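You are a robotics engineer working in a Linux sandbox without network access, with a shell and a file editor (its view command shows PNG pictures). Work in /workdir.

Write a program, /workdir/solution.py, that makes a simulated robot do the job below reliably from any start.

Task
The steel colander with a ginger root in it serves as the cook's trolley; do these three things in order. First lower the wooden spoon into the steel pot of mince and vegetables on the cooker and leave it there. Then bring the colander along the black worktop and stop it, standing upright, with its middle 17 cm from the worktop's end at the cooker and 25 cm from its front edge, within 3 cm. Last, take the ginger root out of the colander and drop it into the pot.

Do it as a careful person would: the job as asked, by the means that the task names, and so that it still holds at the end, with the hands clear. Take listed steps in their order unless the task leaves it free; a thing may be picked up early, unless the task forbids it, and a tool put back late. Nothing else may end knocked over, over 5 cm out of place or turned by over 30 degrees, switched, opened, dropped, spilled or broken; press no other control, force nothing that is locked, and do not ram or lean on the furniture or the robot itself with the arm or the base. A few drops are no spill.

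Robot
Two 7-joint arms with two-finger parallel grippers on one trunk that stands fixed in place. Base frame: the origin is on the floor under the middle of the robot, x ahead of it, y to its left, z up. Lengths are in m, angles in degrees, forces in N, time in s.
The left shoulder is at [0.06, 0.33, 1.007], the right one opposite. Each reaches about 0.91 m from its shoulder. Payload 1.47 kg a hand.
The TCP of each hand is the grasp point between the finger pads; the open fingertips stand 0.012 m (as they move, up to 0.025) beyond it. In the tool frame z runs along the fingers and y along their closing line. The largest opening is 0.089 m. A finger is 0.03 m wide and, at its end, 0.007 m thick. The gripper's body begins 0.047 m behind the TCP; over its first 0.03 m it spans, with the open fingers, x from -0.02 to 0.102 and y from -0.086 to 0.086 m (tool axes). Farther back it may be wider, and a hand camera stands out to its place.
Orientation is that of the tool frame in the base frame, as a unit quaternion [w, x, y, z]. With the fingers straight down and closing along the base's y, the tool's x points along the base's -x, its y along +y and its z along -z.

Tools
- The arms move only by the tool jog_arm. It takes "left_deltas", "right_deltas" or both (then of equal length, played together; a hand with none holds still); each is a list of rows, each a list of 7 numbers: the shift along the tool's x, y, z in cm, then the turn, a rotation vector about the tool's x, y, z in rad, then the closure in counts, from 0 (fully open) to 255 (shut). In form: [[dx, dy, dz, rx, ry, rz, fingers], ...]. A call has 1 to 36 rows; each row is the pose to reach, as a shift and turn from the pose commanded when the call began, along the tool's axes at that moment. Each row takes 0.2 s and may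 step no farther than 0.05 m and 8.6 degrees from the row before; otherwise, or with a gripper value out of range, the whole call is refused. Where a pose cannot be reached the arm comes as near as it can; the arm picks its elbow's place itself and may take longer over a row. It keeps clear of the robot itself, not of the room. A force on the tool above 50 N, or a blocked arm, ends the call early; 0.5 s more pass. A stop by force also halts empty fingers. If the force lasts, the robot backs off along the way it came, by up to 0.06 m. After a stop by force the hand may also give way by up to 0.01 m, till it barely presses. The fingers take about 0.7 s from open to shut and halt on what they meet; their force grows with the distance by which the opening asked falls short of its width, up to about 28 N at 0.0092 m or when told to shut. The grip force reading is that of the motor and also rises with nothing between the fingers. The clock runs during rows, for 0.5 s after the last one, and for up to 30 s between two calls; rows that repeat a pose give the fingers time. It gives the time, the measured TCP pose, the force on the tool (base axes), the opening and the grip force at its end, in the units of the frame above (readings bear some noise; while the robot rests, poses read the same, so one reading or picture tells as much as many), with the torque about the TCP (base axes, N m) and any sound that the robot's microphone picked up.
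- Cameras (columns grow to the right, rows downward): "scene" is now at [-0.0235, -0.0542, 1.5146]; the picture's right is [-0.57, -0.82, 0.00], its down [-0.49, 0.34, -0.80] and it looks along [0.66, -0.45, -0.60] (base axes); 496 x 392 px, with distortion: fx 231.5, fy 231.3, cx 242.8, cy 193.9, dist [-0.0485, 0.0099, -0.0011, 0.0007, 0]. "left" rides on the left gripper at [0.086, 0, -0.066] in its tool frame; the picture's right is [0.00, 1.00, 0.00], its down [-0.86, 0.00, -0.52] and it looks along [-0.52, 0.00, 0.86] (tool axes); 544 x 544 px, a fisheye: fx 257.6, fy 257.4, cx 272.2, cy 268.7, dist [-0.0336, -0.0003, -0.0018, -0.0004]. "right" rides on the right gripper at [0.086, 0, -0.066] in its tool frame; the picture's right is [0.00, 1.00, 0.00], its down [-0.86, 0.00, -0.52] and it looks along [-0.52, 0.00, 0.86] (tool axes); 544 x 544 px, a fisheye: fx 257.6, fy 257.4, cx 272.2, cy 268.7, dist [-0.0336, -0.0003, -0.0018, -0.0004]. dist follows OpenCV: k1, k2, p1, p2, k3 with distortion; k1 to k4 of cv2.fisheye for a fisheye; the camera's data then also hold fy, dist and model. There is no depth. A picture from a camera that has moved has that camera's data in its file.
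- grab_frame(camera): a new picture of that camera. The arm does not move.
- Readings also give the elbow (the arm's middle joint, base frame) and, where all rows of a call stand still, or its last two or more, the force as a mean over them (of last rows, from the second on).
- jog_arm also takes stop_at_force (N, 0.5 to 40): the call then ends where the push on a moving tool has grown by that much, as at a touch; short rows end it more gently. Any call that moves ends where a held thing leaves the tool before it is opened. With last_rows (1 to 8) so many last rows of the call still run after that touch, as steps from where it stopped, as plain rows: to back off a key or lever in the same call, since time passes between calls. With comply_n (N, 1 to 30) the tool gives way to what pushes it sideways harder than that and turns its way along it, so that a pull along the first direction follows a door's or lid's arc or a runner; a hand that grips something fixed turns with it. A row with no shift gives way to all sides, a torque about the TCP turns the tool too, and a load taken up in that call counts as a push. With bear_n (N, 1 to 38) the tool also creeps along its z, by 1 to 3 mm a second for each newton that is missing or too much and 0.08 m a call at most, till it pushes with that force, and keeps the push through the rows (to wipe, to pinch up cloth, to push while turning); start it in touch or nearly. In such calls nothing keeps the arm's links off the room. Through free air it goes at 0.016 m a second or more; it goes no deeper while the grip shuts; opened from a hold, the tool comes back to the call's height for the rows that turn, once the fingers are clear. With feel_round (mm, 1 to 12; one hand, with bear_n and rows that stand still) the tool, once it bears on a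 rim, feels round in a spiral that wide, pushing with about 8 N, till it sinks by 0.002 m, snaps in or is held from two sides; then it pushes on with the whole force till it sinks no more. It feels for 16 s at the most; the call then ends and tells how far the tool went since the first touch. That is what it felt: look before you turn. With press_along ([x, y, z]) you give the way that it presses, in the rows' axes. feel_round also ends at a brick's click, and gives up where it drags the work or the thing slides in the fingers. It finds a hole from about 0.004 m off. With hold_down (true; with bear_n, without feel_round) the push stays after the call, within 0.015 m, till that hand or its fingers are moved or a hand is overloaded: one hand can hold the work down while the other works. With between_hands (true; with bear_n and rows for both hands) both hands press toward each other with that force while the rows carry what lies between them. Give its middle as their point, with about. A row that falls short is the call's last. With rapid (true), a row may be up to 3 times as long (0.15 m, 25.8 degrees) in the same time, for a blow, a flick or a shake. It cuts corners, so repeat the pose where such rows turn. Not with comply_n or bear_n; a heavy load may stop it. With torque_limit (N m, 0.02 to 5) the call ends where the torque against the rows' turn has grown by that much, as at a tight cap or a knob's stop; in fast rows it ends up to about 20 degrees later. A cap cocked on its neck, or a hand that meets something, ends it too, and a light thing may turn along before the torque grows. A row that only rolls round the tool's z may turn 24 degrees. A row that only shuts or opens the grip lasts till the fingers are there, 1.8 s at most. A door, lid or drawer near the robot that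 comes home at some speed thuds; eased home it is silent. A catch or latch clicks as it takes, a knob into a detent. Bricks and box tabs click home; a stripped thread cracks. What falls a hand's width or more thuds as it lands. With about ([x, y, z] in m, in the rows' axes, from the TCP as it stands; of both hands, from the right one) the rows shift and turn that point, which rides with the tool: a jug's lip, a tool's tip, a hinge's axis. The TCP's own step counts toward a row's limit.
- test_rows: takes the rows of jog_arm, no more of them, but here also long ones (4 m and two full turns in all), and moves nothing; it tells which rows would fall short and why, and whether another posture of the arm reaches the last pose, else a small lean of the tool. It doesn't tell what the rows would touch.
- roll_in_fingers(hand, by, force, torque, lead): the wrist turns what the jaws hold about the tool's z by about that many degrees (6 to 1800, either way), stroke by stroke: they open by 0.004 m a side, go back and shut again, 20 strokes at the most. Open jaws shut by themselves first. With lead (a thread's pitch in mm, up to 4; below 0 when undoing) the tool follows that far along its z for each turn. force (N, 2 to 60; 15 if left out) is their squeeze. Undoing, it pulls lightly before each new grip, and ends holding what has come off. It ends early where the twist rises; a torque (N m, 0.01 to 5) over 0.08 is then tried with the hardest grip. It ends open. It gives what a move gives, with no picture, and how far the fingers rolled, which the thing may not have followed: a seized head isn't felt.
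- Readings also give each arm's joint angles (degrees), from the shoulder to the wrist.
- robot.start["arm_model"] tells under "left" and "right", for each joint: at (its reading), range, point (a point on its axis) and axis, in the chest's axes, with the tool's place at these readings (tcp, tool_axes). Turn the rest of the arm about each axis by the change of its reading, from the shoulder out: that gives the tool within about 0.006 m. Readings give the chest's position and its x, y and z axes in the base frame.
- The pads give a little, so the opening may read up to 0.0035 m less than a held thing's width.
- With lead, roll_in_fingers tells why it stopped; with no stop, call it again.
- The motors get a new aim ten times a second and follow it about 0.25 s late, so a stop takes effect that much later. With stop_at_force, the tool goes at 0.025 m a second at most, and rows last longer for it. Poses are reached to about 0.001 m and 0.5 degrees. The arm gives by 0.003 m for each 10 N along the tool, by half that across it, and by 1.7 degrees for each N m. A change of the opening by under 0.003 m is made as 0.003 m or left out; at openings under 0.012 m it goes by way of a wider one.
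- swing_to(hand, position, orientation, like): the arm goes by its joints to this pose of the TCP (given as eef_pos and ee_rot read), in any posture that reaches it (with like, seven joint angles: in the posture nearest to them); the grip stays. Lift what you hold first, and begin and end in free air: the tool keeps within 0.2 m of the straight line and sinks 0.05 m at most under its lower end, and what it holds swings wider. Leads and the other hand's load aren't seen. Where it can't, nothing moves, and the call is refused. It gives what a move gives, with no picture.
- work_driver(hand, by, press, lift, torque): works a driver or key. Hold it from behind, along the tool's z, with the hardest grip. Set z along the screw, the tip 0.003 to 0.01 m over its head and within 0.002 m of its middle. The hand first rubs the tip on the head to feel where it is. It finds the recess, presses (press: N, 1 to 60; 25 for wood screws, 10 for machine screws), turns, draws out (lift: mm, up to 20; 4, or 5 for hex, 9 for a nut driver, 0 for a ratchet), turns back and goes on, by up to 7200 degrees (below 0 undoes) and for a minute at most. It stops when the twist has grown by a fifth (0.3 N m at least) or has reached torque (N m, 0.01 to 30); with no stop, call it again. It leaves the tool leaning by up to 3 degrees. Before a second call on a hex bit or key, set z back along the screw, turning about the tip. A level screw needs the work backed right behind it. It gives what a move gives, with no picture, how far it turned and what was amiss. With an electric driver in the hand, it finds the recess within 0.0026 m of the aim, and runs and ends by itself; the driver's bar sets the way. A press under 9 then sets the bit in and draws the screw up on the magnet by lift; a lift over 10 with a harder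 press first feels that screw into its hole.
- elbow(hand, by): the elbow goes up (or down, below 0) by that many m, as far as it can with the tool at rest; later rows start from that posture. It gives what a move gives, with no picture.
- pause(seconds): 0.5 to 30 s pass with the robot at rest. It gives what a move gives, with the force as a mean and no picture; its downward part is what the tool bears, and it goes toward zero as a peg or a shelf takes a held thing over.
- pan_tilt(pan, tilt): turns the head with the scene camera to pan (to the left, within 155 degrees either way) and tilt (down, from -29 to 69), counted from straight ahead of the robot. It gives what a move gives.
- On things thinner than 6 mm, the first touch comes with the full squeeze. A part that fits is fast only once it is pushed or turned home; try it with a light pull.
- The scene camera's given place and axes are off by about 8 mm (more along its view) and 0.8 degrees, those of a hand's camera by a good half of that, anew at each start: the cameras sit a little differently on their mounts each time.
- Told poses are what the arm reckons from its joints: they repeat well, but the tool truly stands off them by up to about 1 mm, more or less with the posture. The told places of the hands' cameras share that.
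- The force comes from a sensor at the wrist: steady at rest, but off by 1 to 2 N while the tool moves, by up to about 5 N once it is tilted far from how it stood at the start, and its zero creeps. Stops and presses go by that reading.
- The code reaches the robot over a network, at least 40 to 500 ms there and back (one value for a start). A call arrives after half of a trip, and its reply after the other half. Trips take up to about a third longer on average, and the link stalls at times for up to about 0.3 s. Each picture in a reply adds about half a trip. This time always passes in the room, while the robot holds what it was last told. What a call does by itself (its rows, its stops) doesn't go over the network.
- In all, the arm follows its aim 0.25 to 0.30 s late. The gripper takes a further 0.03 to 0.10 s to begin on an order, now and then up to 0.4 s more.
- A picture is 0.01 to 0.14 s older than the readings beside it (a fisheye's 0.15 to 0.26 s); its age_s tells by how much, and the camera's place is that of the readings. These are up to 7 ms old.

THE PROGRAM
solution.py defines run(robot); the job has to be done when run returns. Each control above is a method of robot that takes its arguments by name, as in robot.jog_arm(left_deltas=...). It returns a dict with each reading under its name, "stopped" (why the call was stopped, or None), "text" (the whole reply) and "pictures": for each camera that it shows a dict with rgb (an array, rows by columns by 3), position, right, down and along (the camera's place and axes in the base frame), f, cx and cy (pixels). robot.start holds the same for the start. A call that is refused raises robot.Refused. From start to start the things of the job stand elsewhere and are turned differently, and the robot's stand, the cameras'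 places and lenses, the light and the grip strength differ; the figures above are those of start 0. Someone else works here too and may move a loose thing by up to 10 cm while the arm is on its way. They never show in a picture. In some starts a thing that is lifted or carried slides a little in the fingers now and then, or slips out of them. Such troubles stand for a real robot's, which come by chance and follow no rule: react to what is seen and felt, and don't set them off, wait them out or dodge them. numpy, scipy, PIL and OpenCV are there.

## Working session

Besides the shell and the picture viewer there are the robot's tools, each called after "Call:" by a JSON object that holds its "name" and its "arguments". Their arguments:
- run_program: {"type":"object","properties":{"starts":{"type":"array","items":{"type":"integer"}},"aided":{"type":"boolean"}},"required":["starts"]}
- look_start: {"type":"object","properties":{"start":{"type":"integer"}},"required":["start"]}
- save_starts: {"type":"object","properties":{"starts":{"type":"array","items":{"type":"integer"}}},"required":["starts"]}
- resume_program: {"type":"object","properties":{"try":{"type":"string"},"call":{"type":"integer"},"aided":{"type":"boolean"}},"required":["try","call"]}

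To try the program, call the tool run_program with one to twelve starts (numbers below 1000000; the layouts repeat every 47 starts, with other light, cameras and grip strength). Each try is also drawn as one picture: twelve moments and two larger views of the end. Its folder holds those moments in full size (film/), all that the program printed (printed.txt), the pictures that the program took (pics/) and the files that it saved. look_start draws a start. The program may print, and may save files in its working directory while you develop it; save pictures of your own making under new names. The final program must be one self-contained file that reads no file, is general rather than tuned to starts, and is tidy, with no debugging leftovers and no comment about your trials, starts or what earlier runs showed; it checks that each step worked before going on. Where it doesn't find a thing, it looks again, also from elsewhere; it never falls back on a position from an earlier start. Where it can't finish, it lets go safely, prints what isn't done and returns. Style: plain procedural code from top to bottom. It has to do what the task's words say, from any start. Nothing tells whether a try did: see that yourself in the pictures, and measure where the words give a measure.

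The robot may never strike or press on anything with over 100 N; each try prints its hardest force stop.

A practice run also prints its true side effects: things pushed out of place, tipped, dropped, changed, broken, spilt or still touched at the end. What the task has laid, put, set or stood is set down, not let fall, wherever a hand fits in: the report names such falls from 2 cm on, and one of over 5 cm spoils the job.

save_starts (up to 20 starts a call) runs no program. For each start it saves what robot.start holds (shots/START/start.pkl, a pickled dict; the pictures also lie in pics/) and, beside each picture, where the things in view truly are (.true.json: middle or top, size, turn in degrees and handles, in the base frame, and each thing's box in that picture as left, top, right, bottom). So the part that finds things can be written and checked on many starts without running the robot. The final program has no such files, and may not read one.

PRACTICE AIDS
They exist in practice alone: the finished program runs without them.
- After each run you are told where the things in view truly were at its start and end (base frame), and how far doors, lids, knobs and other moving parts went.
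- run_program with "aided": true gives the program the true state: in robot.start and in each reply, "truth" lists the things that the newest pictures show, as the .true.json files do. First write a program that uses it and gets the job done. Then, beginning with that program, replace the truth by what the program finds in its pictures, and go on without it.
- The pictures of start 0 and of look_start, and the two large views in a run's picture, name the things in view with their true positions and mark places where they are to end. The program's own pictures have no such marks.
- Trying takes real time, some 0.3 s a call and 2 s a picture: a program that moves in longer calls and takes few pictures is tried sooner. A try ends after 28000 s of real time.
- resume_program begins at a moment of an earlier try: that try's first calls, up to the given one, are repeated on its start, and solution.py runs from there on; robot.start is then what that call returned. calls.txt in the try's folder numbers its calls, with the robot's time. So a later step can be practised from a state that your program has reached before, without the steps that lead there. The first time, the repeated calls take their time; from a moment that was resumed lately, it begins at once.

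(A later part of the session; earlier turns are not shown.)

```bash
cd /workdir; ls; ls dev; cat dev/p1.py
```

```text
dev
pics
runs
shots
solution.py
start0
build.sh
draft1_solution.py
ev.py
head.py
inhand.py
lib.py
p1.py
p1_v1.py
p2.py
p2_v1.py
sheet.py
sol.py
t1.py
t2.py
t3.py
t4.py
t5.py
t6.py
t7.py
tab.py
v.png
wrap.py
"""Spoon into the pot, colander along the worktop, ginger out of the colander into the pot.

Every place comes from the hand cameras; only sizes and heights of the kitchen are given.
A pose is [x, y, z, yaw, lean, roll]: yaw is the heading of the hand's camera side, lean
tips the fingers toward that side, and with no lean and no roll they point straight down.
A spoon is [x, y, z, heading, slope]: the tip of its bowl and the way from there to the handle.
"""
import cv2
import numpy as np
from scipy import ndimage, signal
from scipy.spatial.transform import Rotation

# The kitchen (m)
TOP = 0.92
DEPTH = 0.70
RIM = 1.045
POT_FLOOR = 0.955
FOOD = 0.975
RADIUS = {'pot': 0.139, 'colander': 0.118}
COLANDER_FOOT = 0.06
COLANDER_FLOOR = 0.94
COLANDER_WALL = ([0.055, 0.08, 0.097, 0.105, 0.108], [0.938, 0.96, 0.98, 1.0, RIM])
SPOON_LENGTH = 0.318
SPOON_HALF_WIDTH = ([0, 0.005, 0.015, 0.035, 0.055, 0.08, 0.11, 0.16, 0.318],
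                    [0.003, 0.01, 0.017, 0.022, 0.02, 0.013, 0.009, 0.007, 0.007])
SPOON_HALF_THICK = 0.006
GINGER_HEIGHT = 0.028
GOAL_FROM_END = 0.17
GOAL_FROM_FRONT = 0.25

# The robot (m, degrees)
SHOULDER = {'left': np.array([0.06, 0.33, 1.007]), 'right': np.array([0.06, -0.33, 1.007])}
OTHER = {'left': 'right', 'right': 'left'}
OPEN = 0.0888
CAMERA_IN_TOOL = np.array([0.086, 0.0, -0.066])
LOOK_DOWN = 31.0
LOOK_HEIGHT = RIM + 0.3
MAX_STRETCH = 0.644
MAX_TWIST = 140.0
UP = np.array([0.0, 0.0, 1.0])


# ---------------------------------------------------------------- geometry

def wrap(angle):
    return (np.asarray(angle) + 180.0) % 360.0 - 180.0


def heading(angle):
    a = np.radians(angle)
    return np.stack([np.cos(a), np.sin(a), np.zeros_like(a)], -1)


def bearing(vector):
    vector = np.asarray(vector)
    return np.degrees(np.arctan2(vector[..., 1], vector[..., 0]))


def norm(vector):
    return np.linalg.norm(vector, axis=-1)


def apart(a, b):
    """Level distance between two places."""
    return norm(a[..., :2] - b[..., :2])


def at_height(point, z):
    return np.array([point[0], point[1], z])


def ramp(value, low, high):
    return np.clip((value - low) / (high - low), 0.0, 1.0)


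def combinations(*choices):
    return [grid.ravel() for grid in np.meshgrid(*choices, indexing='ij')]


def turned(yaw, lean, roll):
    """Axes whose x has this heading, is raised by lean, and is then rolled about."""
    angles = np.stack(np.broadcast_arrays(yaw, -np.asarray(lean), roll), -1)
    return Rotation.from_euler('ZYX', angles, degrees=True).as_matrix()


def tool_axes(pose):
    return turned(pose[..., 3], pose[..., 4], pose[..., 5]) * [1.0, -1.0, -1.0]


def pose_of(position, axes):
    angles = Rotation.from_matrix(axes * [1.0, -1.0, -1.0]).as_euler('ZYX', degrees=True)
    return np.concatenate([position, angles * [1.0, -1.0, 1.0]], -1)


def shifted(pose, shift):
    return np.concatenate([pose[..., :3] + shift, pose[..., 3:]], -1)


def fingertip(opening):
    """How far the fingertips stand beyond the TCP; they swing forward as they shut."""
    return np.sqrt(0.055 ** 2 - (opening / 2 - 0.009) ** 2) - 0.030


def box_points(x, y, z, step=0.014):
    sides = [np.linspace(a, b, int(np.ceil(abs(b - a) / step)) + 1) for a, b in (x, y, z)]
    points = np.stack(combinations(*sides), -1)
    return points[((points == points.min(0)) | (points == points.max(0))).any(1)]


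def finger_points(opening, side):
    """Outline of one finger with its linkage, in the tool frame."""
    inner, tip = opening / 2, fingertip(opening)
    knee = np.array([0.0, 0.052 + 0.39 * opening, -0.04 - 0.34 * opening])
    link = np.vstack([np.linspace([0.0, inner + 0.012, tip - 0.04], knee, 4),
                      np.linspace(knee, [0.0, 0.052, -0.088], 3)])
    points = np.vstack([box_points((-0.016, 0.016), (inner, inner + 0.007), (tip - 0.01, tip)),
                        box_points((-0.016, 0.016), (inner, inner + 0.013), (tip - 0.045, tip - 0.01)),
                        link + [0.009, 0, 0], link - [0.009, 0, 0]])
    return points * [1, side, 1]


def hand_points(opening):
    """Outline of fingers, body, camera, sensor box and wrist, in the tool frame."""
    return np.vstack([finger_points(opening, 1), finger_points(opening, -1),
                      box_points((-0.025, 0.025), (-0.05, 0.05), (-0.09, -0.047), 0.025),
                      box_points((-0.034, 0.034), (-0.048, 0.048), (-0.16, -0.1), 0.035),
                      box_points((0.07, 0.103), (-0.016, 0.016), (-0.098, -0.06), 0.02),
                      box_points((-0.06, -0.035), (-0.016, 0.016), (-0.12, -0.08), 0.04),
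                      box_points((-0.045, 0.045), (-0.045, 0.045), (-0.28, -0.19), 0.045)])


def stretch(hand, pose):
    """Least distance from the shoulder to the wrist's centre that this pose needs."""
    fingers = tool_axes(pose)[..., 2]
    to_wrist = pose[..., :3] - 0.247 * fingers - SHOULDER[hand]
    along = (to_wrist * fingers).sum(-1)
    return np.hypot(along, np.sqrt(np.maximum(norm(to_wrist) ** 2 - along ** 2, 0.0)) - 0.076)


def twist(hand, pose):
    """Turn of the last joint away from its middle, with the elbow up."""
    return wrap(pose[..., 3] - bearing(pose[..., :3] - SHOULDER[hand]))


def strain(hand, pose):
    """How awkward a pose is for the arm; infinite where it is out of reach."""
    far, turn = stretch(hand, pose), np.abs(twist(hand, pose))
    near = norm((pose[..., :3] - 0.15 * tool_axes(pose)[..., 2] - SHOULDER[hand])[..., :2])
    cost = 2.5 * ramp(far, 0.59, MAX_STRETCH) ** 2 + ramp(turn, 70, MAX_TWIST) ** 2
    cost = cost + 2 * ramp(-near, -0.27, -0.16) ** 2
    return np.where((far > MAX_STRETCH) | (turn > MAX_TWIST) | (near < 0.16), np.inf, cost)


def within_reach(hand, pose):
    """The pose, drawn in toward the shoulder as far as the arm needs."""
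    inward = -heading(bearing(pose[:3] - SHOULDER[hand]))
    tries = shifted(np.tile(pose, (120, 1)), np.arange(120)[:, None] * 0.005 * inward)
    return tries[np.argmax(stretch(hand, tries) <= MAX_STRETCH)]


# ---------------------------------------------------------------- pictures

def project(pic, points):
    """Pixels of base-frame points in a hand camera's fisheye picture."""
    offset = points - pic['position']
    x, y, z = offset @ pic['right'], offset @ pic['down'], offset @ pic['along']
    radius = np.hypot(x, y) + 1e-9
    angle = np.minimum(np.arctan2(radius, z), 1.5)
    scale = angle * np.polyval([*pic['dist'][::-1], 1.0], angle ** 2) / radius
    return np.stack([pic['cx'] + pic['f'] * x * scale, pic['cy'] + pic['fy'] * y * scale], -1)


def along_ray(pic, points, z):
    """Where the camera's rays through these points come to the height z."""
    rays = points - pic['position']
    return pic['position'] + rays * (z - pic['position'][2]) / np.minimum(rays[..., 2:], -0.01)


def sample(pic, layer, points):
    pixels = project(pic, points)
    values = ndimage.map_coordinates(pic[layer], [pixels[..., 1].ravel(), pixels[..., 0].ravel()], order=1)
    return values.reshape(pixels.shape[:-1])


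def with_layers(picture, pose, opening):
    """The camera's data and layers: not hidden by the hand, brightness, and kinds of colour."""
    pic = {key: np.asarray(picture[key], float)
           for key in ('position', 'right', 'down', 'along', 'f', 'fy', 'cx', 'cy', 'dist')}
    rgb = np.asarray(picture['rgb'], np.float32)
    rows, columns = rgb.shape[:2]
    seen = np.zeros((rows, columns), np.uint8)
    cv2.circle(seen, (columns // 2, rows // 2), columns // 2 - 6, 1, -1)
    lit = rgb[seen > 0]
    bright = lit[lit.max(1) >= np.percentile(lit.max(1), 80)] + 1.0
    bright = bright[bright.min(1) / bright.max(1) >= np.median(bright.min(1) / bright.max(1)) - 0.1]
    white = np.median(bright / bright[:, 1:2], 0) * np.percentile(bright[:, 1], 60)
    body = box_points((-0.022, 0.022), (-0.052, 0.052), (-0.075, -0.049))
    for part in (finger_points(opening, 1), finger_points(opening, -1), body):
        hull = cv2.convexHull(project(pic, pose[:3] + part @ tool_axes(pose).T).astype(np.int32))
        cv2.fillConvexPoly(seen, hull, 0)
        cv2.polylines(seen, [hull], True, 0, 9)
    colour = cv2.GaussianBlur(rgb / white.astype(np.float32), (0, 0), 0.7)
    red, green, blue = colour[..., 0], colour[..., 1], colour[..., 2]
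    smooth = cv2.GaussianBlur(colour, (0, 0), 1.2)
    value, chroma = smooth.max(2), smooth.max(2) - smooth.min(2)
    pic['seen'] = seen.astype(np.float32)
    pic['grey'] = np.log(colour.mean(2) + 0.1)
    pic['wood'] = np.maximum(np.min([red - blue, 3 * (green - blue), 5 * (red - green)], 0), 0.0)
    pic['pale'] = np.maximum(np.min([red - blue, 2 * (green - blue), 3 * (red - green), 2 * blue], 0), 0.0)
    pic['vivid'] = ramp(chroma / (value + 0.08), 0.15, 0.3)
    pic['white'] = ramp(smooth.min(2), 0.65, 0.8)
    pic['bare'] = ((value < 0.5) & (chroma < 0.04 + 0.08 * value)).astype(np.float32)
    return pic


def plane_points(centre, half, step):
    """A level square of points; the first index runs along x, the second along y."""
    offsets = np.arange(-round(half / step), round(half / step) + 1) * step
    x, y = np.meshgrid(offsets, offsets, indexing='ij')
    return centre + np.stack([x, y, np.zeros_like(x)], -1)


# ---------------------------------------------------------------- finding things

def rim_scores(pic, points, radius, step, least_seen):
    """For each point, how well the picture's edges follow a rim of this radius around it."""
    seen = (ndimage.minimum_filter(sample(pic, 'seen', points), 3) > 0.99).astype(float)
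    dx, dy = np.gradient(ndimage.gaussian_filter(sample(pic, 'grey', points), 0.001 / step), step)
    edge = (dx + 1j * dy) ** 2 / (dx ** 2 + dy ** 2 + 25.0 ** 2) * seen
    around = plane_points(np.zeros(3), radius + 0.006, step)
    ring = ramp(-np.abs(norm(around) - radius + 0.004), -0.007, -0.004)
    ring /= ring.sum()
    along = ring * np.exp(-2j * np.radians(bearing(around)))
    share = signal.fftconvolve(seen, ring, 'same')
    return signal.fftconvolve(edge, along, 'same').real / np.maximum(share, least_seen)


def mean_seen(pic, layer, points):
    seen = sample(pic, 'seen', points)
    return (sample(pic, layer, points) * seen).sum() / (seen.sum() + 1e-6)


def find_vessel(pic, vessel, near=None):
    """Middle of the rim of the upright pot or colander, and the score of the fit."""
    radius, holds_food = RADIUS[vessel], vessel == 'pot'
    centre, half, least_seen = (pic['position'], 0.6, 0.55) if near is None else (near, 0.13, 0.35)
    points = plane_points(at_height(centre, RIM), half + radius, 0.003)
    scores = rim_scores(pic, points, radius, 0.003, least_seen) * (apart(points, centre) < half)
    around = heading(np.arange(0.0, 360.0, 5.0))
    best = (None, 0.0)
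    for _ in range(6):
        peak = np.unravel_index(scores.argmax(), scores.shape)
        middle, score = points[peak], scores[peak]
        scores[norm(points - middle) < 0.03] = 0
        inside = middle + np.linspace(0.3, 0.85, 12)[:, None, None] * radius * around
        if score < 0.2 or (mean_seen(pic, 'vivid', inside) > 0.6) != holds_food and near is None:
            continue
        if mean_seen(pic, 'white', inside[6:]) > (0.15 if holds_food else 0.4):
            continue
        close = plane_points(middle, radius + 0.03, 0.001)
        fine = rim_scores(pic, close, radius, 0.001, least_seen) * (norm(close - middle) < 0.012)
        if fine.max() > max(best[1], 0.28):
            best = (close[np.unravel_index(fine.argmax(), fine.shape)], fine.max())
    return best


def find_handles(pic, colander):
    """Heading of the line through the colander's two wire handles."""
    angles = np.arange(0.0, 360.0, 3.0)
    out, across = heading(angles)[:, None], heading(angles + 90)[:, None]
    wire = np.array([[0.146, y, 1, 0] for y in np.linspace(-0.02, 0.02, 7)]
                    + [[x, y, 0, 1] for x in (0.124, 0.13, 0.136) for y in (-0.031, 0.031)])
    points = at_height(colander, RIM - 0.004) + wire[:, :1] * out + wire[:, 1:2] * across
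    normal = wire[:, 2:3] * out + wire[:, 3:] * across
    grey = np.array([sample(pic, 'grey', points + d * normal) for d in (-0.008, -0.002, 0, 0.002, 0.008)])
    ridge = np.clip(grey[1:4].max(0) - np.maximum(grey[0], grey[4]), 0, 0.5)
    score = (ridge * sample(pic, 'seen', points)).mean(1).reshape(2, -1).sum(0)
    return angles[score.argmax()]


def spoon_points(spoons, stations):
    """Points of spoons at these distances from their tips."""
    directions = turned(spoons[..., 3], spoons[..., 4], 0.0)[..., 0]
    return spoons[..., None, :3] + np.asarray(stations)[:, None] * directions[..., None, :]


def spoon_middle(spoon):
    return spoon_points(spoon, [SPOON_LENGTH / 2])[..., 0, :]


def spoons_around(values):
    """Spoons from rows of their middles, headings and slopes."""
    return np.concatenate([spoon_points(values, [-SPOON_LENGTH / 2])[..., 0, :], values[..., 3:]], -1)


def spoon_scores(pic, spoons, gap):
    """How well the outlines of these spoons part wood colour from the rest of the picture."""
    stations = np.linspace(0.008, SPOON_LENGTH - 0.008, 24)
    width = np.interp(stations, *SPOON_HALF_WIDTH)[:, None]
    line, ends = spoon_points(spoons, stations), spoon_points(spoons, [0.0, SPOON_LENGTH])
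    outward = (ends - ends[:, ::-1]) / SPOON_LENGTH
    across = np.cross(line - pic['position'], outward[:, 1:])
    across /= norm(across)[..., None]
    border = np.concatenate([line + width * across, line - width * across, ends, ends], 1)
    normal = np.concatenate([across, -across, outward, outward], 1)
    inner, outer = border - min(gap, 0.006) * normal, border + gap * normal
    seen = sample(pic, 'seen', inner) * sample(pic, 'seen', outer)
    inner, outer = sample(pic, 'wood', inner), sample(pic, 'wood', outer)
    contrast = (inner - outer) / (inner + outer + 0.08) * seen
    return contrast.sum(1) / np.maximum(seen.sum(1), 0.6 * seen.shape[1])


def refine_spoon(pics, spoon, free):
    """Coarse-to-fine fit of the first so many of: along, across, heading, height, slope."""
    steps = np.array([[*0.008 * heading(spoon[3]), 0, 0], [*0.004 * heading(spoon[3] + 90), 0, 0],
                      [0, 0, 0, 1.5, 0], [0, 0, 0.006, 0, 0], [0, 0, 0, 0, 2.5]])
    moves = np.stack(combinations(*[[0, -1, 1, -2, 2]] * free), -1) @ steps[:free]
    best = np.r_[spoon_middle(spoon), spoon[3:]]
    for scale in 0.6 ** np.arange(5):
        tries = best + moves * scale
        scores = np.mean([spoon_scores(pic, spoons_around(tries), 0.002 + 0.004 * scale) for pic in pics], 0)
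        best = tries[scores.argmax()]
    return spoons_around(best), scores.max()


def find_spoon(pic, level):
    """The spoon as it would lie flat on this level, and the score of the fit."""
    step = 0.004
    points = plane_points(at_height(pic['position'], level + SPOON_HALF_THICK), 0.52, step)
    wood = sample(pic, 'wood', points) * sample(pic, 'seen', points)
    wood = (wood / (wood + 0.25)).astype(np.float32)
    around = plane_points(np.zeros(3), SPOON_LENGTH / 2 + 0.02, step)
    rough = []
    for angle in np.arange(0.0, 360.0, 4.0):
        along, across = around @ heading(angle) + SPOON_LENGTH / 2, around @ heading(angle + 90)
        width = np.interp(along, *SPOON_HALF_WIDTH)
        outside = np.maximum(np.abs(across) - width, np.abs(along - SPOON_LENGTH / 2) - SPOON_LENGTH / 2)
        body, halo = (outside < 0) / np.sqrt(width), (outside > 0.004) & (outside < 0.016)
        kernels = [body / body.sum() - side / side.sum() for side in (halo & (across > 0), halo & (across < 0))]
        match = np.minimum(*[cv2.filter2D(wood, -1, kernel, borderType=cv2.BORDER_CONSTANT) for kernel in kernels])
        peak = np.unravel_index(match.argmax(), match.shape)
        rough.append((match[peak], *points[peak], angle, 0.0))
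    best = np.array(max(rough)[1:])
    fits = [refine_spoon([pic], spoons_around(best + [0, 0, 0, flip, 0]), 3) for flip in (0, 180)]
    return max(fits, key=lambda fit: fit[1])


def triangulate_spoon(pics, flat):
    """The spoon at its true height and slope, from its flat fit in the first of two pictures."""
    shift, z, tilt, flip = combinations(np.arange(-0.08, 0.081, 0.02), np.arange(TOP - 0.006, RIM + 0.03, 0.012),
                                        np.radians(np.arange(-30.0, 31.0, 6.0)), [1.0, -1.0])
    middle, level = spoon_middle(flat), heading(flat[3])
    upward = np.cross(np.cross(level, pics[0]['position'] - middle), level)
    way = flip[:, None] * (np.outer(np.cos(tilt), level) + np.outer(np.sin(tilt), upward / norm(upward)))
    middles = along_ray(pics[0], middle + np.outer(shift, level), z[:, None])
    spoons = spoons_around(np.column_stack([middles, bearing(way), np.degrees(np.arcsin(way[:, 2]))]))
    return refine_spoon(pics, spoons[sum(spoon_scores(pic, spoons, 0.006) for pic in pics).argmax()], 5)


def find_ginger(pic, level, near, radius, share=1.0):
    """Points that cover the ginger, or that share of it, on this level within radius of near; or None."""
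    step = 0.0015
    points = plane_points(at_height(near, level + GINGER_HEIGHT / 2), radius + 0.07, step)
    seen = sample(pic, 'seen', points) > 0.5
    pale = ndimage.grey_opening(sample(pic, 'pale', points) * seen, footprint=norm(plane_points(0, 3, 1)) < 3.2)
    best, most = None, 0.35
    for limit in np.geomspace(0.05, 0.5, 16):
        labels, _ = ndimage.label(pale > limit)
        areas = np.bincount(labels.ravel()) * step ** 2
        for label in np.flatnonzero((areas > 0.002 * share) & (areas < 0.0062)):
            blob = labels == label
            shape = points[blob]
            spans = np.ptp(shape @ heading(np.arange(0, 180, 10)).T, axis=0)
            fits = 0.07 * share < spans.max() < 0.125 and spans.min() > 0.034 * share
            if not fits or apart(shape.mean(0), near) > radius:
                continue
            halo = ndimage.binary_dilation(blob, iterations=3) & ~blob
            edge = blob & ~ndimage.binary_erosion(blob, iterations=3)
            contrast = 1 - pale[halo].mean() / pale[edge].mean() - abs(limit / np.median(pale[blob]) - 0.55) / 2
            if contrast > most and seen[halo].all():
                best, most = shape, contrast
    return best


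def edge_scores(pics, inside, outward, distances):
    """For lines at these distances from a point on the worktop: where bare black meets lighter."""
    along = np.arange(-0.55, 0.55, 0.01)[:, None] * heading(outward + 90)
    offsets = np.arange(distances[0] - 0.06, distances[-1] + 0.011, 0.002)
    points = at_height(inside, TOP) + offsets[:, None, None] * heading(outward) + along
    total = np.zeros(len(distances))
    index = np.round((distances - offsets[0]) / 0.002).astype(int)
    for pic in pics:
        seen = (sample(pic, 'seen', points) > 0.99) * (norm(points - pic['position']) < 0.75)
        grey = sample(pic, 'grey', points)
        bare = ndimage.uniform_filter1d(sample(pic, 'bare', points) * seen, 27, axis=0)
        rise = ramp(grey[index + 2] - grey[index - 2], 0.08, 0.6) * seen[index + 2] * seen[index - 2]
        total += (rise * ramp(bare[index - 16], 0.6, 0.9)).sum(1) * 0.01
    return total


def find_worktop(pics, inside):
    """The worktop's front corner at the cooker and the heading from its front to the wall."""
    distances = np.arange(0.03, 0.7, 0.002)
    fits = []
    for angle in np.arange(-9.0, 9.1, 1.0):
        front = edge_scores(pics, inside, angle + 180, distances)
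        end = edge_scores(pics, inside, angle + 90, distances)
        fits.append((front.max() + end.max(), angle, front, end))
    _, angle, front, end = max(fits, key=lambda fit: fit[0])
    if min(front.max(), end.max()) < 0.12:
        return None
    front, end = (np.average(distances, weights=(s > 0.7 * s.max()) * s
                             * (np.abs(distances - distances[s.argmax()]) < 0.012)) for s in (front, end))
    steel_strip = 0.008
    corner = at_height(inside, TOP) + front * heading(angle + 180) + (end + steel_strip) * heading(angle + 90)
    return corner, angle
```

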